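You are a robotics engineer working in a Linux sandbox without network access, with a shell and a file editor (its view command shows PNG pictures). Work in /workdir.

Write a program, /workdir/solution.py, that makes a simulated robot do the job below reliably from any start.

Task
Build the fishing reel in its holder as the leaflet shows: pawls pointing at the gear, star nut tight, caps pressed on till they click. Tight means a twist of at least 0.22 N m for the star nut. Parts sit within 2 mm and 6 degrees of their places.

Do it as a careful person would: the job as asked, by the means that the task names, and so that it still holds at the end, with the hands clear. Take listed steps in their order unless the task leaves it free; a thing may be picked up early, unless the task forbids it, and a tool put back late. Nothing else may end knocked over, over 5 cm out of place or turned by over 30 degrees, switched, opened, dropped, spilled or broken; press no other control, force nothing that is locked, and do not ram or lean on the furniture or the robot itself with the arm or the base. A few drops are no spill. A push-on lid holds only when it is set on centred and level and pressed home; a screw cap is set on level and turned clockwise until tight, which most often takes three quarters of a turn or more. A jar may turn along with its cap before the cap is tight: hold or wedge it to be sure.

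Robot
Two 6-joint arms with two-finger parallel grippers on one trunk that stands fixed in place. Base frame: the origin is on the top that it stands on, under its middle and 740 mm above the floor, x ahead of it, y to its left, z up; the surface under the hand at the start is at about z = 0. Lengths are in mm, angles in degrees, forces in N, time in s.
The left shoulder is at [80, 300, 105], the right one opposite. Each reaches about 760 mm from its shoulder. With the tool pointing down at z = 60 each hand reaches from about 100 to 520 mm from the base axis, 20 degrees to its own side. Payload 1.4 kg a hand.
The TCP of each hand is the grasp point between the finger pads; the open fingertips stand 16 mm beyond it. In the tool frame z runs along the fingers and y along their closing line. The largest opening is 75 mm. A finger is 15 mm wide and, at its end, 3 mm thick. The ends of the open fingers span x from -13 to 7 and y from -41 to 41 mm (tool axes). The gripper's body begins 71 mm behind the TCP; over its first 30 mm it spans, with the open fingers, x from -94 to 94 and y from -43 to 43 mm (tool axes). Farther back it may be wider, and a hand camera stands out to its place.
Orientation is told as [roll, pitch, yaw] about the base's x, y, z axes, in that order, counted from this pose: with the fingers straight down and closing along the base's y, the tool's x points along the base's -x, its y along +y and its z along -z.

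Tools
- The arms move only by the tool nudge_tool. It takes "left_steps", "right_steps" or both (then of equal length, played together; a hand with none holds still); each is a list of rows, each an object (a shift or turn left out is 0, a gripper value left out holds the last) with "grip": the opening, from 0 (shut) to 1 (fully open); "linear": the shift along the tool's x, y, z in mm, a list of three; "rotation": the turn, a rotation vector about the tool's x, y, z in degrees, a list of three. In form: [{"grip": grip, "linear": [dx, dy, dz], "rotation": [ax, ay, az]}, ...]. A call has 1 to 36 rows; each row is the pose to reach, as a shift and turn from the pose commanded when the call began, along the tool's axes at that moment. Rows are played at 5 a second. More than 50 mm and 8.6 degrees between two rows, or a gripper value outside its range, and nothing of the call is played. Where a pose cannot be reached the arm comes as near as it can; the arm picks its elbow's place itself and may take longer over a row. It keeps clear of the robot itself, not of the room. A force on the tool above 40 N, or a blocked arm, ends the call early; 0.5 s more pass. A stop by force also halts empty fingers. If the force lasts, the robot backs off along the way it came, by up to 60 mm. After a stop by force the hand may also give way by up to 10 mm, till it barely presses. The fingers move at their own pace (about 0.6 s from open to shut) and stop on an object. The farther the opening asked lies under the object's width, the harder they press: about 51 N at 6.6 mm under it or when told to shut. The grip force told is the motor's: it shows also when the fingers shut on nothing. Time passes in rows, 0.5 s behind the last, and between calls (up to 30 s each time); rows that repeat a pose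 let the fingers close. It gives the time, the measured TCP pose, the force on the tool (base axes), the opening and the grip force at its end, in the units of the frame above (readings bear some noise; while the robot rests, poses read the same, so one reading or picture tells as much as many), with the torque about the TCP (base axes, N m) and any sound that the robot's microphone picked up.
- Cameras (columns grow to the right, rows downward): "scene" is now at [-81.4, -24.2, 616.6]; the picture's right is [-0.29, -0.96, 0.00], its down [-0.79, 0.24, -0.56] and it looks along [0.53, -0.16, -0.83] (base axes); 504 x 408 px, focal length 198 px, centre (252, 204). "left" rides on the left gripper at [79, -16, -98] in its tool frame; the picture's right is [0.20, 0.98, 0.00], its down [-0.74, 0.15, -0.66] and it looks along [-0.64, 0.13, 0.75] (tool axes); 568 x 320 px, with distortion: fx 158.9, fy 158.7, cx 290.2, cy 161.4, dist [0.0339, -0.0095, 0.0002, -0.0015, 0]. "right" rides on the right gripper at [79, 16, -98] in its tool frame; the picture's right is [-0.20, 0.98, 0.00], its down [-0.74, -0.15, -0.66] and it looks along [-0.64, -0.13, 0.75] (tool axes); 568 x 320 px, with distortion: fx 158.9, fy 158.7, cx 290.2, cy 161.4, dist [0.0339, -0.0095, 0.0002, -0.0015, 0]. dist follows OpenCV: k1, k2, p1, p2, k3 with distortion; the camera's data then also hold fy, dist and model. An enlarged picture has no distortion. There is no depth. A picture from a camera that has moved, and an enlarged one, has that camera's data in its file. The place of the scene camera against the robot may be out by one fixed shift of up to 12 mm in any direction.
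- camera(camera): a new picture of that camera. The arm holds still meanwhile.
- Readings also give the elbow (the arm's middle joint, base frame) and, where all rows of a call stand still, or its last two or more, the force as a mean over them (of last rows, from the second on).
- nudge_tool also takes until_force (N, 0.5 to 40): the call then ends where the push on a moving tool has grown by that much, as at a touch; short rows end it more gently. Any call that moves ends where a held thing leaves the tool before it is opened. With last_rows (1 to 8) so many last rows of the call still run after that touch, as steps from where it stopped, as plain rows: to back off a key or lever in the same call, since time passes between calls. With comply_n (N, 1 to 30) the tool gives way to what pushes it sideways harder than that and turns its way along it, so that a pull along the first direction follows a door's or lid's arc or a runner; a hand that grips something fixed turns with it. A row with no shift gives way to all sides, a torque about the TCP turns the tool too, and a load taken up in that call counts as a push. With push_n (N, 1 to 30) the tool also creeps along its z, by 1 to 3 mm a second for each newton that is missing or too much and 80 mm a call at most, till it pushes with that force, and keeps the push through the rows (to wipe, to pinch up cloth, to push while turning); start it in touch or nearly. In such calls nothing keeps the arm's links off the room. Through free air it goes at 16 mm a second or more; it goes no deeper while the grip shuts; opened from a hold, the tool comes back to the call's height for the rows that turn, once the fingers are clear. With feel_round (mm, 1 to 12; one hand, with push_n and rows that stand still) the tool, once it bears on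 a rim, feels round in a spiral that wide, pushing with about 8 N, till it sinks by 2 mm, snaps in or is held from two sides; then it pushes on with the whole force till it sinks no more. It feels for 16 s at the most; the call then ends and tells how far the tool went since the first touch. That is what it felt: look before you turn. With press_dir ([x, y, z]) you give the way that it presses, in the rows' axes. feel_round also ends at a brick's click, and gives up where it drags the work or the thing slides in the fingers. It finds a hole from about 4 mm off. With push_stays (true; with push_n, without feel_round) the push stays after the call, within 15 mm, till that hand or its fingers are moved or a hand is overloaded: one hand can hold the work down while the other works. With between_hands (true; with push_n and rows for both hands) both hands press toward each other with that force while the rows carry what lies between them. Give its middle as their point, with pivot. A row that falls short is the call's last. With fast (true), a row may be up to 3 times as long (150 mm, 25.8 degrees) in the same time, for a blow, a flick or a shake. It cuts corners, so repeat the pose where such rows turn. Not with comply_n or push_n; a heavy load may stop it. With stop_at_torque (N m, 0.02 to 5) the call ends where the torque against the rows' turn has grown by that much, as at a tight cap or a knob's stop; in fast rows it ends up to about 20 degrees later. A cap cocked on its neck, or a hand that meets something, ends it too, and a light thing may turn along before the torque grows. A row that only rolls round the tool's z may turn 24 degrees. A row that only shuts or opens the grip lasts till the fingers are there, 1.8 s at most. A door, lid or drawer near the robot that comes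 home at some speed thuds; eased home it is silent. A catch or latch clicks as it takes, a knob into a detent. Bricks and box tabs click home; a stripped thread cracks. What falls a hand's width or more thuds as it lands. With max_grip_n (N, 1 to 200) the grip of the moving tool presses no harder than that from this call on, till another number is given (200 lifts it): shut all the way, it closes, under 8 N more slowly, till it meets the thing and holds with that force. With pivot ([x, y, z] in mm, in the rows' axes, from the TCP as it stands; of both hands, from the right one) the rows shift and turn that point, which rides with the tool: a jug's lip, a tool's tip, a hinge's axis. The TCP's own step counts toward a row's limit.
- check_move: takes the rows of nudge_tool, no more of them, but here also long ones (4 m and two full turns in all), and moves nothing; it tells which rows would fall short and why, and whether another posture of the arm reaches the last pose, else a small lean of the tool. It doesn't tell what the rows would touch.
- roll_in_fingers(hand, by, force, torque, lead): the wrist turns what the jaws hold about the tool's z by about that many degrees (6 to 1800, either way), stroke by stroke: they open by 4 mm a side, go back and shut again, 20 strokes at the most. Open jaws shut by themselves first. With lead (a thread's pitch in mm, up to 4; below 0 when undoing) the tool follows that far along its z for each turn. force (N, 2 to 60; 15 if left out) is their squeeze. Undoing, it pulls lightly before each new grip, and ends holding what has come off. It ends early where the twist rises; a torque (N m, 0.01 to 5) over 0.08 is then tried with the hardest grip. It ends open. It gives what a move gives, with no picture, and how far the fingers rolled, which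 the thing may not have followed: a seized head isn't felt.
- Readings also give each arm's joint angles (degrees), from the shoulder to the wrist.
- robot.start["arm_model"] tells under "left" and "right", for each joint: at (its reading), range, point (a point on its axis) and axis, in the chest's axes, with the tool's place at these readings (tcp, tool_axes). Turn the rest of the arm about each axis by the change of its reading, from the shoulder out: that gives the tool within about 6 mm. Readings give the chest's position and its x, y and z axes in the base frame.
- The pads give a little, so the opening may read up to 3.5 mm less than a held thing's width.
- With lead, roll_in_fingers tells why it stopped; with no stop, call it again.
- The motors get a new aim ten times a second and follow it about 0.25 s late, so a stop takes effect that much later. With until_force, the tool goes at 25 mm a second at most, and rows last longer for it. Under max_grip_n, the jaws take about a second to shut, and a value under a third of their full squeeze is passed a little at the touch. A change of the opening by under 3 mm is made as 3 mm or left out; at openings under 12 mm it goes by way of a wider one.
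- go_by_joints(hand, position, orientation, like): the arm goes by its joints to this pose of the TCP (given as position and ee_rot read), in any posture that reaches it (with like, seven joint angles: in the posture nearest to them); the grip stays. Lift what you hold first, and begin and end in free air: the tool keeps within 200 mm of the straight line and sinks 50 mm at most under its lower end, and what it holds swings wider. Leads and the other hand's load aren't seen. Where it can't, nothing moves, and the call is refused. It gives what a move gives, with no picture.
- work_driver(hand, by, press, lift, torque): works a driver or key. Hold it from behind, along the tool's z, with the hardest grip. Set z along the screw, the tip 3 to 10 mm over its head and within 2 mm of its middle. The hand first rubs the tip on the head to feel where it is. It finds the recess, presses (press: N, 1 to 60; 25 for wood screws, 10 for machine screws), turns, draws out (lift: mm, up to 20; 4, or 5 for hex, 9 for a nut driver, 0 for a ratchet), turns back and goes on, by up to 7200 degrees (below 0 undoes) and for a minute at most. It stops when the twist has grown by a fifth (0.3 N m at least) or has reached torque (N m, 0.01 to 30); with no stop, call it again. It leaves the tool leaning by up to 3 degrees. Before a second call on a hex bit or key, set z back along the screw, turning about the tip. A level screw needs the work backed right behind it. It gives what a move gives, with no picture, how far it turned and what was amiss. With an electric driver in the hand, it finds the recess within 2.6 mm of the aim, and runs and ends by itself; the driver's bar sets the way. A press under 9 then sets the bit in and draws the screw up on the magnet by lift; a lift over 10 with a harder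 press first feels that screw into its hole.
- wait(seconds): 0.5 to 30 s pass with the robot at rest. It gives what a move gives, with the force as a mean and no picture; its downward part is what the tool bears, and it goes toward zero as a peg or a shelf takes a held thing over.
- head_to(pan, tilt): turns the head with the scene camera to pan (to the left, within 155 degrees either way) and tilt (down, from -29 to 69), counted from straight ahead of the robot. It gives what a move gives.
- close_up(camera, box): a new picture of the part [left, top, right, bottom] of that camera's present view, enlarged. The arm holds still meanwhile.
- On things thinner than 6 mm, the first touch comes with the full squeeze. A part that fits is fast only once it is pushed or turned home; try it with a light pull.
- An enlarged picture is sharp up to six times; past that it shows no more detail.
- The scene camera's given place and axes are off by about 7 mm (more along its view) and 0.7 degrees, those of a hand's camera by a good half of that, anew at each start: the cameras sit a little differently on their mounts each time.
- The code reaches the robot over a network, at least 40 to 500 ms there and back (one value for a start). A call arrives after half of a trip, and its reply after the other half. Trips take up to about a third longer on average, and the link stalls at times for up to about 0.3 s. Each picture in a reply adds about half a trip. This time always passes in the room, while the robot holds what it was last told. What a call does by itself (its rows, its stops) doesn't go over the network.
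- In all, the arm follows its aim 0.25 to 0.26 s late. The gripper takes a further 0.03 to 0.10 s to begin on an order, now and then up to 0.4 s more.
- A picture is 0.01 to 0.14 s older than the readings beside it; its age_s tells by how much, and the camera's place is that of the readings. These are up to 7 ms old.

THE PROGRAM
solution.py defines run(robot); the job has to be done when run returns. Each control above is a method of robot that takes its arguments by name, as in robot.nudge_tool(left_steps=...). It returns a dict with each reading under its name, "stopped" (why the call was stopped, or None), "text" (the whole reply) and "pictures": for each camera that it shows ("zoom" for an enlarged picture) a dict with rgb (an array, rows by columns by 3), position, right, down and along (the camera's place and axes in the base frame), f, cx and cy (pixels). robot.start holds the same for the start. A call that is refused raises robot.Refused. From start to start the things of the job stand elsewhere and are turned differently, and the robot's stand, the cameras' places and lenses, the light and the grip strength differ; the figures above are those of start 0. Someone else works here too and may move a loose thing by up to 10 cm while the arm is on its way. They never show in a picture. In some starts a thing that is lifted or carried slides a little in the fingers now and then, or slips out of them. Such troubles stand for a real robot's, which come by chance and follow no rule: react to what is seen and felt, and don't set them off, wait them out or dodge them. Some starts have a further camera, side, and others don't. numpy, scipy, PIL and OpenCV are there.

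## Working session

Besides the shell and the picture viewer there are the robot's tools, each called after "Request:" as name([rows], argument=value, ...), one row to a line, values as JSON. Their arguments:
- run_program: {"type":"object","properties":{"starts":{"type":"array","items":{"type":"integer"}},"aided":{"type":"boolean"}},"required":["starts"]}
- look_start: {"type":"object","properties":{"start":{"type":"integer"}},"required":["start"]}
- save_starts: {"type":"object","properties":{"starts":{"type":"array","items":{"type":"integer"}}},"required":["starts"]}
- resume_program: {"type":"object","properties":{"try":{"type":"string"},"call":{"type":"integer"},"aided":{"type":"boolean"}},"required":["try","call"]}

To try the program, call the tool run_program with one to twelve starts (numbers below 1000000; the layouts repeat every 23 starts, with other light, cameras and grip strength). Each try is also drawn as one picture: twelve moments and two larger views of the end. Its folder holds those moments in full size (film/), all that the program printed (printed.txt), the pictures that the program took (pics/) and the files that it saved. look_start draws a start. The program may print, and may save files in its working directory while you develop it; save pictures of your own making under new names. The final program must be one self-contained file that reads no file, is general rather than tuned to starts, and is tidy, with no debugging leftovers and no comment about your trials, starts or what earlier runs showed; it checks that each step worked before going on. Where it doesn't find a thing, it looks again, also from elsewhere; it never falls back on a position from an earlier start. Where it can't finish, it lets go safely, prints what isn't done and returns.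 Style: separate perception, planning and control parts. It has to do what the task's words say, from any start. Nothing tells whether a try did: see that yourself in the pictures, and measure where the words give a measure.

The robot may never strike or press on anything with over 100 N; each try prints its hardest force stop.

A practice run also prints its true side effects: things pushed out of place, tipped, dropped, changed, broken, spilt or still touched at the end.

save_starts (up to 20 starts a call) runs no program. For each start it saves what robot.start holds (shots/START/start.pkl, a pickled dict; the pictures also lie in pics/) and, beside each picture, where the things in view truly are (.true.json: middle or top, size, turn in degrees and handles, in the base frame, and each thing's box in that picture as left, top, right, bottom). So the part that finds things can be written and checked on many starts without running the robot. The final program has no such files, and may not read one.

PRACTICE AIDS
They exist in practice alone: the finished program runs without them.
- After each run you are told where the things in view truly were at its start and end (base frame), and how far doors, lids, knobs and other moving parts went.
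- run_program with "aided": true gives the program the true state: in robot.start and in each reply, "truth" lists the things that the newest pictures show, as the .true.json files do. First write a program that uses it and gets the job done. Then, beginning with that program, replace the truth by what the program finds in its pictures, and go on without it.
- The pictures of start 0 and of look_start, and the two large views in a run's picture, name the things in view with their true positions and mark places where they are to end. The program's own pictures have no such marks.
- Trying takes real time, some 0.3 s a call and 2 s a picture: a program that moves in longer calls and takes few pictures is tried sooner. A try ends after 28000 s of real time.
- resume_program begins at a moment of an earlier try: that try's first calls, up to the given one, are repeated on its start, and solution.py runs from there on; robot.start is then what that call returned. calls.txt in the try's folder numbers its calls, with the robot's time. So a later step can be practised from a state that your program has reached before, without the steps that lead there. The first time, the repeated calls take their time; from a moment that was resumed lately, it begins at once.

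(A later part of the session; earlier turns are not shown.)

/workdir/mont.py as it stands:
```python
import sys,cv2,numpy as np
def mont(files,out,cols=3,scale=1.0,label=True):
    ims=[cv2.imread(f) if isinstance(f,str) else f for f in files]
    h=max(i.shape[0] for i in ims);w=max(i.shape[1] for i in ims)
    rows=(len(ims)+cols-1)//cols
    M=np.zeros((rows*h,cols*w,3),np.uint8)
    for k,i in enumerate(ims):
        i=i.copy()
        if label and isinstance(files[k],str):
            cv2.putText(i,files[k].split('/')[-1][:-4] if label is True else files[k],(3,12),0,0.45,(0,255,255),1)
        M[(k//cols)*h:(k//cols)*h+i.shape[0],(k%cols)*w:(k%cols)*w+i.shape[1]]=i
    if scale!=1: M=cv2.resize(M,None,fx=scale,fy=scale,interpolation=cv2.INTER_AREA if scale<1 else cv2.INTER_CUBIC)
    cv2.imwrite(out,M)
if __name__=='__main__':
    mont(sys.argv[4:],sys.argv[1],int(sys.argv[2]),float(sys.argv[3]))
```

```bash
cd /workdir && cat src/55_planning.py
```

```text
# ======================================================================================================
# Planning: how each part is held, where it goes, and how the arm gets there
# ======================================================================================================

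PARKED, ASIDE = (100, 300, 215, 26), (0, 200, 205, 26)
OFF_FEET, OFF_MAST, OFF_SHOULDER, OFF_OTHER_ARM = 8.0, 10.0, 14.0, 26.0
CRAMPED_REACH, SHORTEST_STROKE_REACH, EASY_REACH = 200.0, 450.0, 640.0
UPRIGHT_LEANS = (10, 17, 3, 24, -8)
LEANS = UPRIGHT_LEANS + (31, 38, 44)
LONG_LEANS = LEANS + (47, 50, 54, 58, 62, 66, 70, -16, -24, -32)
RIGHTING_LEANS = (-34, -28, -22, 35, 41, 47)
DRAWN = (PAWL, GEAR, BEARING, PRESSURE_PLATE, SLEEVE, NUT, SPINDLE_CAP, HANDLE, HANDLE_CAP)
SLANT_LOOKS = (35, 75), (55, 110), (85, 145), (130, 150), (190, 170), (260, 200)
STEEP_LOOKS = (-35, 55), (-45, 85), (-10, 60), (20, 75)
ALL_WAYS = tuple(range(0, 360, 15))


class Hold:
    """A way to hold a kind: the hand's directions in the part's frame, the part's width between the fingers,
    the height of the fingertips' lowest corner on it, and the height of what they can touch first, if anything."""

    def __init__(self, ways, width, height=0.0, floor=0.0, force=200.0):
        self.ways, self.width, self.height, self.floor, self.force = ways, width, height, floor, force

    def clearance(self, kind):
        """How far above its grip the hand is clear of the part."""
        return kind.shape.height - self.height + 10

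    def tool(self, way, lean):
        """The tool's pose in the part's frame."""
        axes = tool_axes(way, lean)
        tips = 0.06 * lean * heading(way) + (self.height + 6.4 * abs(math.sin(math.radians(lean)))) * UP
        return Pose(tips - FINGERTIP * axes[:, 2], axes)


HOLDS = {
    PLATE: [Hold(ALL_WAYS, 12, 45, None), Hold(ALL_WAYS, 12, 60, None)],
    PAWL: [Hold(tuple(half + k for half in (0, 180) for k in (-24, -12, 0, 12, 24)), 14.8, 3.0)],
    GEAR: [Hold(tuple(11.25 + 22.5 * k for k in range(16)), 36.3)],
    BEARING: [Hold(ALL_WAYS, 24, 0.8)],
    SPOOL: [Hold(ALL_WAYS, 35.8, 23.65, 23.65)],
    WASHER: [Hold(ALL_WAYS, 34, -2.0, None, 12.0), Hold(ALL_WAYS, 34, force=12.0)],
    PRESSURE_PLATE: [Hold(ALL_WAYS, 34)],
    SLEEVE: [Hold(ALL_WAYS, 20)],
    NUT: [Hold(tuple(range(30, 360, 60)), 44, 1.5)],
    SPINDLE_CAP: [Hold(ALL_WAYS, 19, 1.5)],
    HANDLE: [Hold(ALL_WAYS, 18, 9, None), Hold(ALL_WAYS, 18, 16, None)],
    HANDLE_CAP: [Hold(ALL_WAYS, 16, 1.5)],
    GUARD: [Hold((0, 180), 11.8, 28, None), Hold((90, 270), 45.6, 30, None)],
    LYING_GUARD: [Hold((0, 180), 45.6, 1.5)],
    UPENDED_GUARD: [Hold((0, 180), 50, 28, None)],
    LYING_PAWL: [Hold((0, 180), 16.5)],
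    **{kind: [Hold((0, 180), kind.shape.height, kind.shape.height / 2 - 6)] for kind in LYING_ROUNDS},
    **{kind: [Hold(ALL_WAYS, 2 * kind.shape.radius, 3.0)] for kind in UPENDED_CAPS},
}
SPANNER_HOLD = Hold(tuple(range(0, 360, 60)), 38, -1.5)
PRESSING_GAPS = {PLATE: 0, PAWL: 10, GEAR: 17, BEARING: 16, SPOOL: 28, WASHER: 20, PRESSURE_PLATE: 20, SLEEVE: 15.5,
                 SPINDLE_CAP: 0, HANDLE: 11.5, HANDLE_CAP: 0, GUARD: 0}


class Seat:
    """A part's place on another thing. The part goes straight down onto it from the entry height,
    and may be let go up to the drop above it. A firm seat is a push fit."""

    def __init__(self, kind, base, x, y, z, entry, yaw=0.0, drop=0.0, firm=False):
        self.kind, self.base, self.pose = kind, base, Pose.upright(x, y, z, yaw)
        self.rise, self.drop, self.firm = entry - z, drop, firm


SEATS = [
    Seat(PLATE, HOLDER, 0, 0, HOLDER_TOP, 30),
    Seat(PAWL, PLATE, PAWL_PIN, 0, 5.8, PAWL_PIN_TOP, 180, drop=2),
    Seat(PAWL, PLATE, -PAWL_PIN, 0, 5.8, PAWL_PIN_TOP, drop=2),
    Seat(GEAR, PLATE, 0, 0, 7.0, SPINDLE_TOP, drop=24),
    Seat(BEARING, PLATE, 0, 0, 16.0, SPINDLE_TOP, drop=12, firm=True),
    Seat(SPOOL, PLATE, 0, 0, 18.0, SPINDLE_TOP, 20),
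    Seat(BEARING, PLATE, 0, 0, 46.0, SPINDLE_TOP, drop=12, firm=True),
    Seat(WASHER, PLATE, 0, 0, 54.0, SPINDLE_TOP, drop=7),
    Seat(PRESSURE_PLATE, PLATE, 0, 0, 57.0, SPINDLE_TOP, drop=3),
    Seat(SLEEVE, PLATE, 0, 0, 65.0, SPINDLE_TOP, drop=3),
    Seat(NUT, PLATE, 0, 0, 77.0, SPINDLE_TOP),
    Seat(SPINDLE_CAP, PLATE, 0, 0, 90.3, SPINDLE_TOP, firm=True),
    Seat(HANDLE, SPOOL, HANDLE_PIN, 0, 23.65, HANDLE_PIN_TOP, drop=3),
    Seat(HANDLE, SPOOL, -HANDLE_PIN, 0, 23.65, HANDLE_PIN_TOP, drop=3),
    Seat(HANDLE_CAP, SPOOL, HANDLE_PIN, 0, 49.0, HANDLE_PIN_TOP, firm=True),
    Seat(HANDLE_CAP, SPOOL, -HANDLE_PIN, 0, 49.0, HANDLE_PIN_TOP, firm=True),
    Seat(GUARD, PLATE, 0, GUARD_PINS, 4.6, GUARD_PIN_TOP),
]
STEPS = SEATS[:5] + SEATS[1:3] + SEATS[5:]  # the pawls are checked once more before the spool hides them
CLICKING = (SPINDLE_CAP, HANDLE_CAP)


class Grasp:
    """A hold with one direction and lean: the part's pose in the tool's frame, and the room on each side of it."""

    def __init__(self, hold, way, lean, spare=6.0):
        self.hold, self.way, self.lean, self.spare = hold, way, lean, spare
        self.part = hold.tool(way, lean).inverse()

    @property
    def opening(self):
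        return self.hold.width + 2 * self.spare


class Room:
    """The free room for one arm, among the things of the scene, the robot's mast and the rods of its other arm."""

    def __init__(self, scene, arm, other_arm, but=()):
        self.arm, self.posture = arm, arm.posture
        shapes = [thing.placed for thing in scene.things if thing.state != HELD and thing not in but]
        self.points = np.concatenate([pose(shape.cloud) for shape, pose in shapes] + [scene.clutter] + FEET.solids[0].cloud(6.0))
        self.tree = cKDTree(self.points)
        self.rods = [(MAST.solids[0], OFF_MAST)] + [(other_arm[0], OFF_SHOULDER)]
        self.rods += [(rod, OFF_OTHER_ARM) for rod in other_arm[1:]]

    def around_hand(self, tool, gap, above=-FAR, load=None):
        """The distance from the hand, and from its load, to the nearest point above some height."""
        points = self.points[self.tree.query_ball_point(tool((-10, 0, -45)), 150)]
        points = points[points[:, 2] > above]
        back = np.concatenate([camera_shape(self.posture.linkage.sign).corners, hand_shape(round(gap)).corners])
        least = tool(back[back[:, 2] < -45])[:, 2].min()
        if len(points):
            local = tool.inverse()(points)
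            shapes = [(hand_shape(round(gap)), local), (camera_shape(self.posture.linkage.sign), local)]
            shapes += [(load[0], load[1].inverse()(local))] if load else []
            least = min([least] + [shape.distances(inner).min() for shape, inner in shapes])
        return float(least)

    def around_arm(self, joints):
        rods = self.posture.linkage.links(joints + self.posture.errors[:6])
        least = min(min(rod.a[2], rod.b[2]) - rod.radius for rod in rods)
        for rod in rods:
            near = self.tree.query_ball_point((rod.a + rod.b) / 2, norm(rod.b - rod.a) / 2 + rod.radius + 20)
            least = min([least] + ([rod.distances(self.points[near]).min()] if near else []))
        return float(least)

    def off_robot(self, joints, gap=30.0, load=None):
        """How much farther the arm is from the rest of the robot, and from refused poses, than it has to be."""
        linkage = self.posture.linkage
        links, tool = linkage.links(joints), linkage.tool(joints)
        hand = tool(hand_points(linkage.sign, 10 * round(gap / 10)))
        gaps = [OVER_FEET.distances(hand).min() - OFF_FEET]
        if load:
            hand = np.concatenate([hand, (tool @ load[1])(load[0].corners[::3])])
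        points = np.concatenate([hand] + [link.a + shares(7) * (link.b - link.a) for link in links])
        radii = np.repeat([0.0] + [link.radius for link in links], [len(hand)] + [7] * len(links))
        gaps += [(rod.distances(points) - radii).min() - margin for rod, margin in self.rods]
        gaps += [rod.distances(hand).min() - OFF_SHOULDER for rod in (Capsule(flat(linkage.base), linkage.base, 45), links[0])]
        gaps += [norm(tool.p - pose.p) + 2 * tool.turn_to(pose) - 30 for pose in self.posture.shunned]
        return float(min(gaps))

    def admits(self, tool, gap):
        """Whether the robot allows a pose; it is asked only about those near to its body."""
        joints = self.posture.nearest_joints(tool)[0]
        return self.off_robot(joints, gap) > 60 or self.arm.may_reach(joints)

    def around(self, joints, gap, load=None):
        tool = self.posture.tool_at(joints)
        lowest = min(lowest_point(hand_shape(round(gap)), tool)[2], lowest_point(load[0], tool @ load[1])[2] if load else FAR)
        return min(self.around_hand(tool, gap, load=load), self.around_arm(joints), 10 + self.off_robot(joints, gap, load), lowest)

    def effort(self, tool, least_room=3.0):
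        """How awkward a pose is for the arm; infinite where it can't be taken."""
        joints, room = self.posture.nearest_joints(tool)
        apart = self.off_robot(joints) if room >= least_room else -FAR
        if apart < -12:
            return math.inf
        crowded = max(0.0, 30 - apart) / 8 + max(0.0, -apart) / 3
        return max(0.0, 10 - room) / 4 + abs(joints[4]) / 40 + (joints[5] / 100) ** 2 + crowded

    def tightness(self, tool, gap, wanted, least):
        """How cramped it is for a hand that comes straight down to a pose; infinite where it doesn't fit."""
        room = self.around_hand(tool, gap, lowest_point(hand_shape(round(gap)), tool)[2] + wanted / 2)
        if room < least or self.around_arm(self.posture.nearest_joints(tool)[0]) < 3:
            return math.inf
        return 3 * max(0.0, wanted - room) / wanted

    def route(self, goal, gap, load=None):
        """Joint angles to pass on the way to a goal, as low as is safe, or None if no way is free."""
        start, linkage = self.posture.read, self.posture.linkage
        ends = [(self.posture.tool_at(joints), self.around(joints, gap, load)) for joints in (start, goal)]

        def leaving(joints, height, way):
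            """Straight up, and then: no more, drawn in, tucked in, or swung to the front."""
            tool = self.posture.tool_at(joints)
            lifted = tool.raised(max(0.0, height - tool.p[2]))
            inward = max(0.0, linkage.reach_to(tool.p) - 220) * heading(linkage.direction_to(tool.p))
            up = self.posture.nearest_joints(lifted)[0]
            return [joints, up, (up, self.posture.nearest_joints(lifted.shifted(-inward))[0],
                                 linkage.station(joints[0] * linkage.sign, 175, max(height, 205), 26), up * [0.6, 1, 1, 1, 1, 1])[way]]

        def spare_room(path, bar):
            worst = FAR
            for a, b in zip(path, path[1:]):
                steps = 1 + int(norm(linkage.tool(a).p - linkage.tool(b).p) / 20 + np.abs(b - a).max() / 8)
                for joints in np.linspace(a, b, steps + 1)[1:]:
                    place = self.posture.tool_at(joints).p
                    needed = min([16.0] + [room - 2 + 0.3 * norm(place - tool.p) for tool, room in ends])
                    worst = min(worst, self.around(joints, gap, load) - needed)
                    if worst < bar:
                        return worst
            return worst

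        best, most = None, -9.0
        options = itertools.product((0, 70, 100, 135, 170, 210, 260), range(4), range(4))
        for height, out, back in sorted(options, key=lambda option: max(1, *option[1:])):
            path = leaving(start, height, out) + leaving(goal, height, back)[::-1]
            room, stations = spare_room(path, most), [b for a, b in zip(path, path[1:]) if np.abs(b - a).max() > 0.01]
            if room > most and self.arm.may_pass(stations):
                best, most = stations, room
            if most >= 0:
                break
        return best


def way_out(room):
    """Joint angles by which an arm leaves the pose that it starts in: away from what stands near, up, and drawn in."""
    posture = room.posture

    def stations(shift):
        aside = posture.tool.shifted(shift + 0.3 * norm(shift) * UP)
        lifted = Pose(flat(aside.p) + max(aside.p[2], 180) * UP, rot_y(-20) @ aside.R)
        return [posture.nearest_joints(tool)[0] for tool in (aside, lifted)] + [posture.linkage.station(*ASIDE)]

    def cost(shift):
        path = [posture.read] + stations(shift)
        gaps = [room.around(joints, posture.gap) for a, b in zip(path, path[1:]) for joints in np.linspace(a, b, 8)]
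        return np.sum(np.minimum(np.array(gaps) - 35, 0) ** 2) + norm(shift)

    return stations(min([np.zeros(3), *50 * round_directions(12), *100 * round_directions(12)], key=cost))


def lowest_point(shape, pose):
    corners = pose(shape.corners)
    return corners[corners[:, 2].argmin()]


def grasps_of(room, thing, leans):
    """The grasps that an arm can take on a thing as it stands, each with its cost, the best first."""
    found = []
    for rank, hold in enumerate(HOLDS[thing.kind]):
        for way, lean in itertools.product(hold.ways, leans if thing.pose.p[2] + hold.height > -1 else ()):
            tool = thing.pose @ hold.tool(way, lean)
            cost = rank + abs(lean - 10) / 12 + room.effort(tool) + 0.3 * room.effort(tool.raised(hold.clearance(thing.kind)), 0.5)
            if cost < math.inf and thing.kind.shape.distances(hold.tool(way, lean)(fingertips(hold.width + 2))).min() > -0.5:
                found.append((cost, Grasp(hold, way, lean)))
    return sorted(found, key=lambda item: item[0])


def fingertips(gap):
    return np.concatenate([piece for piece in hand_shape(round(gap)).pieces[:-2]])


def crowding(room, thing, grasp):
    """How cramped a grasp is. The fingers open less wide where that helps."""
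    options = []
    for spare in (6.0, 3.5):
        cost = room.tightness(thing.pose @ grasp.part.inverse(), grasp.hold.width + 2 * spare, min(spare, 5.0), 1.5)
        options.append((cost + (6 - spare) / 2, spare))
        if cost == 0:
            break
    cost, grasp.spare = min(options)
    tools = ((thing.pose @ grasp.part.inverse()).raised(height) for height in (-3, grasp.hold.clearance(thing.kind)))
    return cost if cost < math.inf and all(room.admits(tool, grasp.opening) for tool in tools) else math.inf


def first_grasp(room, thing):
    """The best of all grasps on a thing that have room, or None."""
    return next((grasp for _, grasp in grasps_of(room, thing, LONG_LEANS) if crowding(room, thing, grasp) < math.inf), None)


def righting_grasp(room, thing):
    """The best of the grasps that leave the hand nearly a quarter turn to raise a tipped part by, or None."""
    grasps = [(cost - abs(grasp.lean - 6.5) / 2, grasp) for cost, grasp in grasps_of(room, thing, RIGHTING_LEANS)
              if thing.kind.period < 360 or grasp.part.R[2, 0] < 0]
    grasps.sort(key=lambda item: item[0])
    return next((grasp for _, grasp in grasps if crowding(room, thing, grasp) < math.inf), None)


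def raised_grasps(kind, grasp):
    """A held, tipped part as it is when the hand has pitched toward standing it up, the farthest first: kinds and grasps."""
    part = grasp.part
    if kind.period < 360:
        part = part @ Pose(R=rot_z(180 + bearing_of(part.R[2] * [1, kind.period == 0, 0])))
    for angle in range(90, 64, -4):
        raised, regrasp = kind.raised_by(angle), copy.copy(grasp)
        regrasp.part = part @ kind.inner @ raised.inner.inverse()
        yield raised, regrasp


class Setting:
    """How a held part is set down: its pose there, and how far above that the hand has to let go."""

    def __init__(self, turn, short, cost):
        self.turn, self.short, self.cost = turn, short, cost


def settings_of(room, kind, grasp, place, rise, drop, known=None, turns=None, slack=0.0):
    """The best way to set a held part straight down on a place from some height, or None. Slack lessens the margins."""
    known = {} if known is None else known
    period = kind.period or 15
    options = []
    for turn in np.arange(0, 360, period) if turns is None else turns:
        key = (round(grasp.way + turn) % 360, grasp.lean, grasp.hold)
        if key not in known:
            tool = place @ Pose(R=rot_z(turn)) @ grasp.part.inverse()
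            known[key] = (0.0, 0.5 * room.effort(tool, 3 - 2 * slack) + room.effort(tool.raised(rise + 8), 3 - 2 * slack))
            if known[key][1] < math.inf:
                shorts = np.linspace(0, drop, 1 + min(int(drop / 2), 5))
                costs = [short / 10 + max(room.tightness(tool.raised(short), grasp.hold.width + wider, 5.0, 1.5 - 1.5 * slack)
                                          for wider in (0, 7)) for short in shorts]
                known[key] = (shorts[np.argmin(costs)], known[key][1] + min(costs))
        options.append(Setting(turn, *known[key]))
    best = min(options, key=lambda setting: setting.cost)
    return best if best.cost < math.inf else None


def plan_move(room, thing, place, rise, drop, leans=LEANS, turns=None):
    """The best grasp that lets an arm take a thing and set it on a place: cost and grasp, or None."""
    best, known = None, {}
    for cost, grasp in grasps_of(room, thing, leans):
        if best and cost + 0.5 > best[0]:
            break
        setting = settings_of(room, thing.kind, grasp, place, rise, drop, known, turns)
        if setting and (best is None or cost + setting.cost < best[0]):
            cost += setting.cost + crowding(room, thing, grasp)
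            if cost < (best[0] if best else math.inf):
                best = (cost, grasp)
    return best


def plan_press(room, kind, place, rise):
    """The tool's pose with its fingertips on top of a part in its place, or None."""
    height, options = min(kind.shape.height, 36.0) if kind is SPOOL else kind.shape.height, []
    for way, lean in itertools.product(ALL_WAYS, LEANS):
        tool = place @ Hold((), 0, height).tool(way, lean).shifted(0.17 * np.sign(lean) * min(abs(lean), 24) * heading(way))
        options.append((abs(lean - 3) / 12 + room.effort(tool) + room.effort(tool.raised(rise)), tool))
    for cost, tool in sorted(options, key=lambda option: option[0]):
        if cost < math.inf and room.tightness(tool, PRESSING_GAPS[kind] + 3, 5.0, 1.5) < math.inf:
            return tool
    return None


class Stroke:
    """A pose of the shut hand on a thing, told from the thing's foot, and the shift that draws the thing along."""

    def __init__(self, style, tool, shift):
        self.style, self.tool, self.shift = style, tool, shift

    def poses(self, thing):
        return [self.tool.shifted(thing.pose.p + share * self.shift) for share in (0, 0.5, 1)]


def plan_stroke(room, thing, farthest=45.0, failed=()):
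    """How an arm can draw a far thing nearer, or one at its foot away from there; or None. The hand lies on its side,
    with the fingertips behind the thing or in its bore. Styles of stroke that have failed are put last."""
    shape, linkage, options = thing.kind.shape, room.posture.linkage, []
    tips = fingertips(0)[fingertips(0)[:, 2] > 0]
    styles = {(shape.radius + 3, 90): 0, (shape.radius + 3, 66): 1.5, (3, 66): 2, (0, 66): 3, (3, 90): 5, (-3, 90): 7}
    for turn, lean, sign, style in itertools.product((0, -12, 12, -24, 24, -36, 36), range(40, 75, 2), (1, -1), styles):
        direction = linkage.direction_to(thing.pose.p) + turn + 180 * (linkage.reach_to(thing.pose.p) < CRAMPED_REACH)
        axes = tool_axes(direction, lean, sign * style[1])
        corners = tips @ axes.T
        lowest = corners[corners[:, 2] < corners[:, 2].min() + 0.3].mean(0)
        tool = Pose(style[0] * heading(direction) + (shape.height - 1) * UP - lowest, axes)
        cost = room.effort(tool.shifted(thing.pose.p)) + lean / 12 + styles[style] + 4 * failed.count(style)
        for share in (1, 0.5) if cost < math.inf else ():
            stroke = Stroke(style, tool, -share * farthest * heading(direction))
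            ahead = thing.pose.p + stroke.shift + 8 * UP - np.outer((0, 25, 50), heading(direction - turn))
            options.append((cost + 2 / share + max(0.0, 30 + shape.radius - room.tree.query(ahead)[0].min()) / 8, stroke))
    for least, (_, stroke) in itertools.product((6.0, 1.5), sorted(options, key=lambda option: option[0])):
        load = (shape, stroke.poses(thing)[0].inverse() @ thing.pose)
        if all(room.around_hand(tool, 0, load=load) > least and room.around_arm(room.posture.nearest_joints(tool)[0]) > 3
               and room.effort(tool) < math.inf and room.admits(tool, 0) for tool in stroke.poses(thing)):
            return stroke
    return None


def free_swing(room, tool, about, gap):
    """How far the hand can turn clockwise about an upright axis."""
    for angle in range(0, 220, 10):
        turned = tool.turned(rot_z(-angle), about)
        if room.effort(turned) + room.effort(turned.raised(12), 1.0) == math.inf or room.tightness(turned.raised(8), gap, 5.0, 1.5) == math.inf:
            return angle - 10
    return 210


def spanner_grasp(room, nut):
    """The grasp from which a hand can turn the nut farthest: that angle, and the grasp."""
    grasps = [Grasp(SPANNER_HOLD, way, 0) for way in SPANNER_HOLD.ways]
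    swings = [(free_swing(room, nut.pose @ grasp.part.inverse(), nut.pose.p, 62), grasp) for grasp in grasps]
    return max(swings, key=lambda swing: swing[0])


def viewpoint(room, point, distance, hidden=lambda eye: 0.0, offsets=SLANT_LOOKS, gap=50.0):
    """Joint angles from which the hand's camera looks down on a point from about some distance, or None.

    A function tells which share of what is to be seen is hidden from a camera's place.
    """
    linkage = room.posture.linkage
    options = []
    for turn, lean, (back, height) in itertools.product((0, -25, 25, -50, 50, -80, 80, -110, 110), (5, 20, 35, 50), offsets):
        direction = linkage.direction_to(point) + turn
        tool = Pose(point - back * heading(direction) + height * UP, tool_axes(direction, lean))
        cost = room.effort(tool) + lean / 25 + abs(math.hypot(back, height) - distance) / 30
        options.append((cost + (8 * hidden(tool(lens_of(linkage.sign))) if cost < math.inf else 0), tool))
    for cost, tool in sorted(options, key=lambda option: option[0]):
        joints = room.posture.nearest_joints(tool)[0]
        if cost == math.inf:
            break
        if min(room.around_hand(tool, gap), room.around_arm(joints), 12 + room.off_robot(joints, gap)) > 22 and room.admits(tool, gap):
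            return joints
    return None


def steep_viewpoint(room, point):
    return viewpoint(room, point, 60.0, lambda eye: angle_between(eye - point, UP) / 60, STEEP_LOOKS)


def with_twins(kind, turns):
    """Some turns of a kind, with all those after which it looks the same."""
    return [turn + twin for turn in turns for twin in np.arange(0, 360, kind.period or 15)]


def free_spots(scene, thing, linkage, goal, reach=320.0, away_from=None):
    """Places on the bare table with room around them, at about some reach of an arm; the handiest first."""
    taken = ~ndimage.binary_closing(scene.bare, iterations=2) | scene.unknown | ~scene.on_table
    for shape, pose in [(FEET, Pose())] + [other.placed for other in scene.things if other.state != HELD]:
        taken |= (shape.distances(pose.inverse()(CELLS.reshape(-1, 3))) < 6).reshape(taken.shape)
    room = CELL * ndimage.distance_transform_edt(~taken) - thing.kind.shape.radius

    def distances(point):
        return np.linalg.norm(CELLS - flat(point), axis=2)

    fitter = np.array([linkage.base[0], math.copysign(linkage.base[1], goal[1]), 0])
    cost = np.maximum(np.abs(distances(linkage.base) - reach) - 70, 0) + np.maximum(distances(fitter) - 450, 0)
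    cost += 3 * np.maximum(55 - room, 0) + 0.1 * distances(goal) + 3 * np.maximum(170 - CELLS[..., 0], 0)
    if away_from is not None:
        cost += 4 * np.maximum(300 - distances(away_from), 0)
    cost[room < 8] = math.inf
    spots = []
    while len(spots) < 10 and cost.min() < 600:
        spots.append(CELLS.reshape(-1, 3)[cost.argmin()])
        cost[distances(spots[-1]) < 45] = math.inf
    return spots
```

```bash
cd /workdir && cat lab.py; cat dev/trace.py | head -120; ls runs/041_start99 | head -40; grep TRUTH runs/041_start99/trace.txt | tail -2 | cut -c1-900
```

```text
import glob,pickle,sys,time,json,os
for _f in sorted(glob.glob('/workdir/src/*.py')):
    if _f.split('/')[-1][:2]<os.environ.get('UPTO','99'): exec(compile(open(_f).read(),_f,'exec'))
from mont import mont
np.set_printoptions(precision=2,suppress=True,linewidth=160)
def draw(view,shape,pose,others=(),gain=1.0,up=1,im=None,col=(0,255,255),spacing=5):
    if im is None:
        im=(255*(view.rgb[:,:,::-1]/255.)**(1/gain)).astype('u1').copy()
        if up!=1: im=cv2.resize(im,None,fx=up,fy=up,interpolation=cv2.INTER_CUBIC)
    for u,v in view.outline(shape,pose,spacing,others)[1]:
        cv2.circle(im,(int(((u+.5)*up-.5)*16),int(((v+.5)*up-.5)*16)),8,col,-1,cv2.LINE_AA,4)
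    return im
def tagged(run):
    L=pickle.load(open(run+'/log.pkl','rb'));out=[]
    for e in L:
        if e[0]=='go': rd=e[-1];side=e[1]
        if e[0]=='tag': out.append(dict(name=e[1],P=e[2],rd=rd,side=side,pics=[],run=run))
        if e[0]=='pic' and e[2] is not None and out: out[-1]['pics'].append(e[-1]['pictures']['zoom'])
    return out
def toolpose(r,s):
    e=r[s+'_ee_rot'];return Pose(r[s+'_position'],rot_z(e[2])@rot_y(e[1])@rot_x(e[0])@TOOL_DOWN)
def undist(p,z=2):
    K=np.array([[p['f'],0,p['cx']-.5],[0,p['fy'],p['cy']-.5],[0,0,1]]);K2=np.array([[p['f']*z,0,283.5],[0,p['f']*z,119.5],[0,0,1]])
    m=cv2.initUndistortRectifyMap(K,np.array(p['dist'],float),None,K2,(568,320),cv2.CV_32FC1)
    return dict(p,rgb=cv2.remap(p['rgb'],*m,cv2.INTER_CUBIC),f=p['f']*z,cx=284,cy=120)
NAMES={'reel back plate':'plate','check pawl':'pawl','ratchet gear':'gear','ball bearing':'bearing','line spool':'spool','cork washer':'washer','pressure plate':'pplate','spacer sleeve':'sleeve','reel handle':'handle','line guard':'guard','star nut':'star','spindle cap':'scap','handle cap':'hcap'}
def truth(s):
    th={}
    for f in glob.glob(f'/workdir/shots/{s}/pics/*.true.json'):
        for t in json.load(open(f))['things']: th[(t['name'],tuple(t['centre']))]=t
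    return list(th.values())
def unpack(e):
    rgb=cv2.imdecode(e['png'],1)[:,:,::-1].copy()
    return View(rgb,e['f'],e['centre'],Pose(*e['pose']),(),cv2.imdecode(e['filled'],0)>0)
def loadlog(run): return pickle.load(open(run+'/log.pkl','rb'))
try: KINDS={'reel back plate':PLATE,'check pawl':PAWL,'ratchet gear':GEAR,'ball bearing':BEARING,'line spool':SPOOL,'cork washer':WASHER,'pressure plate':PRESSURE_PLATE,'spacer sleeve':SLEEVE,'reel handle':HANDLE,'line guard':GUARD,'star nut':NUT,'spindle cap':SPINDLE_CAP,'handle cap':HANDLE_CAP,'washer rest':REST}
except NameError: pass
def detect_all(v):
    F=Finder(v);res=[]
    for k,r in((HOLDER,85),(PLATE,60),(SPOOL,54)):
        g=F.large(k,(300,0),700,r)
        if g and g.merit>0.25: F.explain(k.shape,g.pose,4);res.append(g)
    return res+F.small()
def true_view(v,T,res=None,tol=60):
    from scipy.optimize import least_squares
    res=res or detect_all(v);A=[];B=[]
    for g in res:
        if g.merit<.45 or g.kind in(HOLDER,PLATE,PAWL): continue
        kk=REST if g.kind is REST_WITH_WASHER else g.kind
        c=[np.array(t['centre']) for t in T if KINDS.get(t['name']) is kk]
        if not c: continue
        c=min(c,key=lambda c:norm(flat(c-g.pose.p)));z=kk.shape.height*.75
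        if norm(flat(c-g.pose.p))<tol: A.append(v.project(g.pose.p+z*UP));B.append(flat(c)+z*UP)
    A=np.array(A);B=np.array(B)
    def mv(x):
        w=copy.copy(v);w.pose=v.pose.turned(rotation(x[3:])).shifted(x[:3]);return w
    r=least_squares(lambda x:np.r_[(mv(x).project(B)-A).ravel()/.7,x/[10,10,10,2,2,2]],np.zeros(6),loss='soft_l1')
    return mv(r.x),r.x,np.abs(r.fun[:-6]).mean()*.7,len(A)
def topview(v,x0,x1,y0,y1,z=0,k=2,grid=20):
    G=np.dstack(np.meshgrid(np.arange(x0,x1,1/k),np.arange(y1,y0,-1/k),[z]));im=cv2.remap(v.rgb[:,:,::-1],v.project(G).astype('f4'),None,cv2.INTER_CUBIC)
    im=(255*(im/255)**.6).astype('u1')
    for x in range(math.ceil(x0/grid)*grid,x1,grid):
        cv2.putText(im,str(x),(int((x-x0)*k)-8,10),0,.33,(0,255,255))
        for y in range(math.ceil(y0/grid)*grid,y1,grid): cv2.circle(im,(int((x-x0)*k),int((y1-y)*k)),1,(0,255,255),-1);cv2.putText(im,str(y),(0,int((y1-y)*k)+3),0,.33,(0,255,255))
    return im
def tv(s,tag,i):
    e=[e for e in loadlog(f'runs/013_start{s}') if e['tag']==tag][i];v=unpack(e);v.pose=Pose(*pickle.load(open('v/trueposes.pkl','rb'))[s,tag,i]);v.e=e;return v
def sideview(v,o,u0,u1,z0,z1,k=2,grid=20,e=None):
    o=np.array(o,float)
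    if e is None: e=unit(np.cross(flat(o-v.pose.p),UP))
    G=np.dstack(np.meshgrid(np.arange(u0,u1,1/k),np.arange(z1,z0,-1/k)));G=o+G[...,:1]*e+G[...,1:]*UP
    im=cv2.remap(v.rgb[:,:,::-1],v.project(G).astype('f4'),None,cv2.INTER_CUBIC);im=(255*(im/255)**.5).astype('u1')
    for x in range(math.ceil(u0/grid)*grid,u1,grid):
        cv2.putText(im,str(x),(int((x-u0)*k)-8,10),0,.33,(0,255,255))
        for y in range(math.ceil(z0/grid)*grid,z1,grid): cv2.circle(im,(int((x-u0)*k),int((z1-y)*k)),1,(0,255,255),-1);cv2.putText(im,str(y),(0,int((z1-y)*k)+3),0,.33,(0,255,255))
    print('across',e,'elev',math.degrees(math.atan2(v.pose.p[2]-o[2],norm(flat(v.pose.p-o)))))
    return im
for _k in FALLEN_KINDS[1:]: _k.name+=f' {_k.angle}'+'b'*(_k.turn<0)
def allkinds(): return {k.name:k for k in [*globals().values(),*FALLEN_KINDS] if isinstance(k,Kind)}
def dbg(run,n):
    e=pickle.load(open(glob.glob(f'/workdir/runs/{run}/dbg/{n:04d}.pkl')[0],'rb'));v=unpack(e)
    if 'gap' in e: v.blockers=[(hand_shape(round(e['gap'],1)),Pose())]
    return e,v
def show(run,ns,cols=3,out='/workdir/v/a.png',w=568,gain=1.3):
    ims=[];K=allkinds()
    for n in ns:
        e,v=dbg(run,n);k=min(w/v.size[0],w*.8/v.size[1])
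        if k<1: v=v.shrunk(k)
        up=k if k>1 else 1
        im=draw(v,FEET,Pose((0,0,-1e5)),gain=gain,up=up)
        for nm,p,R in e['items']: draw(v,K[nm].shape,Pose(p,R),im=im,up=up,spacing=7/up)
        cv2.putText(im,f"{n} {e['tag']} "+','.join(i[0][:8] for i in e['items']),(3,12),0,.45,(0,255,255));ims.append(im)
    mont(ims,out,cols)
class FakeRobot:
    class Refused(Exception): pass
    def __init__(s,n=1): s.start=pickle.load(open(f'/workdir/shots/{n}/start.pkl','rb'))
def load_state(run,k):
    st=pickle.load(open(glob.glob(f'/workdir/runs/{run}/state{k}.pkl')[0],'rb'));b=Builder(FakeRobot());K=allkinds()
    for nm,p,R,state,m,u in st['things']:
        t=Thing(K[nm],Pose(p,R),{K[a]:v for a,v in m.items()},u);t.state=state;b.scene.things.append(t)
    b.scene.bare,b.scene.foreign,b.scene.searched=st['maps'];b.scene.map_clutter()
    for a,x in zip(b.arms,st['arms']):
        a.aim,a.trail,a.posture.errors,a.posture.covariance=x[:4];a.posture.read=a.aim.copy();a.eye.mount=Pose(*x[4:6])
    return b
# ---- dev tracing ----
import pickle,time,os,traceback
np.set_printoptions(precision=1,suppress=True,linewidth=200)
_T=open('trace.txt','w');_N=[0];_B=[None];_RT=[0]
def T(*a): _T.write(f'{_RT[0]:6.1f} '+' '.join(f'{x:.2f}' if isinstance(x,float) else str(x) for x in a)+'\n');_T.flush()
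def _pack(v): return dict(png=cv2.imencode('.jpg',v.rgb[:,:,::-1],[1,96,cv2.IMWRITE_JPEG_SAMPLING_FACTOR,cv2.IMWRITE_JPEG_SAMPLING_FACTOR_444])[1],filled=cv2.imencode('.png',v.filled.astype('u1'))[1],f=v.f,centre=v.centre,pose=(v.pose.p,v.pose.R))
def _shot(tag,view,items,**kw):
    _N[0]+=1;os.makedirs('dbg',exist_ok=True)
    e=_pack(view);e.update(tag=tag,t=_RT[0],items=[(k.name,p.p,p.R) for k,p in items],**kw);pickle.dump(e,open(f'dbg/{_N[0]:04d}.pkl','wb'));return f'#{_N[0]}'
def _things(sc): return [(t.kind.name,t.pose.p,t.pose.R,t.state,t.merit) for t in sc.things]
def _wrap(cls,name):
    def deco(f):
        old=getattr(cls,name);setattr(cls,name,lambda *a,**k:f(old,*a,**k));return f
    return deco
@_wrap(Posture,'note')
def _(old,s,r): _RT[0]=r['t'];old(s,r)
@_wrap(Arm,'note')
def _(old,s,r):
    old(s,r);x=r['text']
    for l in x.split('\n'):
        if not(l.startswith(('left_','right_','chest','head ','t:','left joints allow','right joints allow')) or not l.strip()): T('  TEXT',l[:260])
    if r['stopped']: T('  STOPPED',r['stopped'])
@_wrap(HandEye,'follow')
def _(old,s,view,thing,others=(),*a,**k):
    t0=s.posture.tool;p0=thing.pose;L=[];g=globals();lo=g['locate']
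    g['locate']=lambda *a,**k:(L.append(lo(*a,**k)),L[-1])[1]
    try: f=old(s,view,thing,others,*a,**k)
    finally: g['locate']=lo
    t1=s.posture.tool
    n=_shot('follow',view,[(thing.kind,t0.inverse()@L[0].pose)],gap=s.posture.gap,tool=(t1.p,t1.R),read=s.posture.read,side=s.posture.linkage.side,things=_things(_B[0].scene))
    T('  follow',n,thing.kind.name,'ok' if f else 'FAIL',*(['ASTRAY'] if k.get('astray') else []),L[0].score,int(L[0].count),'tool',t1.p-t0.p,rotation_vector(t1.R@t0.R.T),'thing',(thing.pose.p-p0.p)[:2],round(wrap(thing.pose.yaw-p0.yaw),1));return f
_H=[None]
@_wrap(HandEye,'held')
def _(old,s,view,kind,exp,shift,*a):
    f=old(s,view,kind,exp,shift,*a)
    if shift is not SLIDING[0]: _H[0]=f;return f
    g=_H[0];w=f.score>max(g.score+.12,.3);b=f if w else g;n=_shot('held',view,[(kind,b.pose)],gap=s.posture.gap)
    T('  held',n,kind.name,b.score,'gap',s.posture.gap,'d',b.pose.p-exp.p,rotation_vector(b.pose.R@exp.R.T),'SLID from' if w else 'wide',(g if w else f).score);return f
@_wrap(HandEye,'calibrate')
def _(old,s): r=old(s);T('calib',r,s.mount.p);return r
@_wrap(HandEye,'look_round')
def _(old,s,sc,*a,**k):
    V=[];ov=s.view;s.view=lambda *a:(V.append(ov(*a)),V[-1])[1]
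    try: r=old(s,sc,*a,**k)
    finally: del s.view
    t=s.posture.tool;n=V[0] and _shot('round',V[0],[(x.kind,t.inverse()@x.pose) for x in r],gap=s.posture.gap,tool=(t.p,t.R))
    T(' round',n,[f'{x.kind.name} {x.merit:.2f} {x.pose.p[:2]}' for x in r],'err',s.posture.errors);return r
@_wrap(Scene,'survey')
def _(old,s,v):
    t=time.process_time();old(s,v);n=_shot('survey',v,[],qs={a.side:a.posture.read for a in _B[0].arms});T('survey',n,time.process_time()-t,len(s.things))
@_wrap(Bench,'survey')
def _(old,s): old(s);T('scene',[f'{x.kind.name[:9]} {x.merit:.2f} {x.pose.p[:2].astype(int)}' for x in s.scene.things])
@_wrap(Bench,'__init__')
def _(old,s,r): _B[0]=s;old(s,r)
@_wrap(Bench,'pick')
def _(old,s,arm,t,g): T('PICK',arm.side,t.kind.name,t.pose.p,'r',int(arm.linkage.reach_to(t.pose.p)),'way',int(wrap(g.way+t.pose.yaw-arm.linkage.direction_to(t.pose.p))),'lean',g.lean,'spare',g.spare);return old(s,arm,t,g)
@_wrap(Builder,'best_plan')
def _(old,s,t,seat,*a):
    r=old(s,t,seat,*a)
    if t in s.scene.things: T(' plan',t.kind.name,r and (r[0].side,round(float(r[1]),1),r[2].lean))
    return r
@_wrap(Bench,'set_down')
def _(old,s,arm,p,*a): T('SET_DOWN',arm.side,p.p);return old(s,arm,p,*a)
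@_wrap(Arm,'slide')
def _(old,s,tool,*a,**k):
    d=tool.p-s.tool.p;r=old(s,tool,*a,**k);P=(0,0,16)
    T('   slide',d,'miss',s.tool(P)-tool(P),round(s.tool.turn_to(tool),1),'F',np.array(s.reply[s.side+'_force']),*(['load z',s.load.pose.p[2]] if s.load else ['tip z',lowest_point(hand_shape(20),s.tool)[2]]),*(['push',s.push] if s.push else []));return r
@_wrap(Arm,'travel')
def _(old,s,st,*a,**k): T(' travel',s.side,[s.posture.tool_at(q).p.astype(int).tolist() for q in st]);return old(s,st,*a,**k)
@_wrap(HandEye,'seated')
def _(old,s,kind,place,rise,others):
    V=[];ov=s.view;s.view=lambda *a:(V.append(ov(*a)),V[-1])[1];L=[];g=globals();lo=g['refine'];g['refine']=lambda *a,**k:(L.append(lo(*a,**k)),L[-1])[1]
    try: b=old(s,kind,place,rise,others)
    finally: del s.view;g['refine']=lo
    t=s.posture.tool;n=V[0] and _shot('measure',V[0],[(kind,t.inverse()@b.pose)],gap=s.posture.gap,tool=(t.p,t.R),things=_things(_B[0].scene));r=place.inverse()@b.pose
    T(' MEASURE',n,kind.name,b.score,int(b.count),r.p,round(r.yaw,1),round(r.tilt,1),'rival',max([f.score for f in L if abs(f.pose.p[2]-b.pose.p[2])>2 and f.count>.3*b.count]+[0.]));return b
@_wrap(Builder,'straighten')
def _(old,s,arm,seat,a): T('TURN',a);return old(s,arm,seat,a)
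@_wrap(Bench,'in_the_way')
def _(old,s,arm,t): r=old(s,arm,t);T('DRAG blocker of',t.kind.name,r and r.kind.name);return r
_ps=plan_stroke
def plan_stroke(room,t,*a):
    r=_ps(room,t,*a);T('DRAG',t.kind.name,'r',int(room.posture.linkage.reach_to(t.pose.p)),r and ('lean',int(angle_between(r.tool.axis,-UP)),'q',room.posture.nearest_joints(r.poses(t)[0])[0].astype(int),'style',r.style,'len',int(norm(r.shift))));return r
_bl=best_lie
def best_lie(v,t,o):
    k,f=_bl(v,t,o);n=_shot('lie',v,[(k,f.pose)],was=(t.kind.name,t.pose.p),others=_things(_B[0].scene),bl=[(p.p,p.R) for _,p in v.blockers],truth=_LT[0]);T('LIE',n,t.kind.name,'->',k.name,f.score,f.pose.p,int(f.pose.yaw),'slant',int(angle_between(v.pose.p-f.pose.p,UP)));return k,f
@_wrap(Bench,'stand_up')
def _(old,s,arm,t,*a): T('STAND_UP',t.kind.name);r=old(s,arm,t,*a);T('STOOD',r,getattr(t.kind,'angle',0));return r
for _k in FALLEN_KINDS[1:]: _k.name+=f' {_k.angle}'+'b'*(_k.turn<0)
_LT=[None]
@_wrap(Builder,'press_home')
def _(old,s,*a): T('PRESS');return old(s,*a)
@_wrap(Arm,'swing')
def _(old,s,t,ab,an,*a,**k):
    r=old(s,t,ab,an,*a,**k)
    if s.load: T('  swing',an,'z',s.load.pose.p[2],'xy',(s.load.pose.p-ab)[:2],'ft',s.twist,'gap',s.gap)
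    return r
@_wrap(Posture,'felt')
def _(old,s,p,h): T('  felt',p[2]-h);old(s,p,h)
@_wrap(Arm,'close')
def _(old,s,f): old(s,f);T('  closed',s.gap,s.reply[s.side+'_finger_force'])
@_wrap(Builder,'fit')
def _(old,s,seat):
    if seat not in s.fitted: pickle.dump(_state(s),open(f'state{SEATS.index(seat)}.pkl','wb'))
    T('==== FIT',SEATS.index(seat),seat.kind.name,'call',s.robot.n,'cpu',int(time.process_time()));return old(s,seat)
def _state(s):
    return dict(things=[(t.kind.name,t.pose.p,t.pose.R,t.state,{k.name:v for k,v in t.merits.items()},t.unsure) for t in s.scene.things],maps=(s.scene.bare,s.scene.foreign,s.scene.searched),n=s.robot.n,
      arms=[(a.aim,a.trail,a.posture.errors,a.posture.covariance,a.eye.mount.p,a.eye.mount.R) for a in s.arms])
_TR={}
def _truth(tr):
    for t in (tr['things'] if isinstance(tr,dict) else tr):
        key=t['name'];v=(tuple(t.get('centre',t.get('top',()))),t.get('yaw'),*(['tilt',t['tilt']] if t.get('tilt') else []))
        if key not in _TR: _TR[key]=[];_TR.setdefault('first',T('TRUTH0',t) or 1)
        if v not in _TR[key]:
            if _RT[0]>0: T('      TRUTH',key,*v)
            _TR[key].append(v)
class _Robot:
    def __init__(s,r): s._r=r;s.n=0;s.start=r.start;s.Refused=r.Refused
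    def __getattr__(s,k):
        f=getattr(s._r,k)
calls.txt
dbg
film
film.png
pics
printed.txt
solution.py
state0.pkl
state1.pkl
state10.pkl
state11.pkl
state12.pkl
state13.pkl
state14.pkl
state15.pkl
state16.pkl
state2.pkl
state3.pkl
state4.pkl
state5.pkl
state6.pkl
state7.pkl
state8.pkl
state9.pkl
trace.txt
4618.8       TRUTH reel handle (377.0, 203.0, 72.0) 118.00
4622.0       TRUTH line guard (328.0, 227.0, 42.0) -149.00 tilt 9
```

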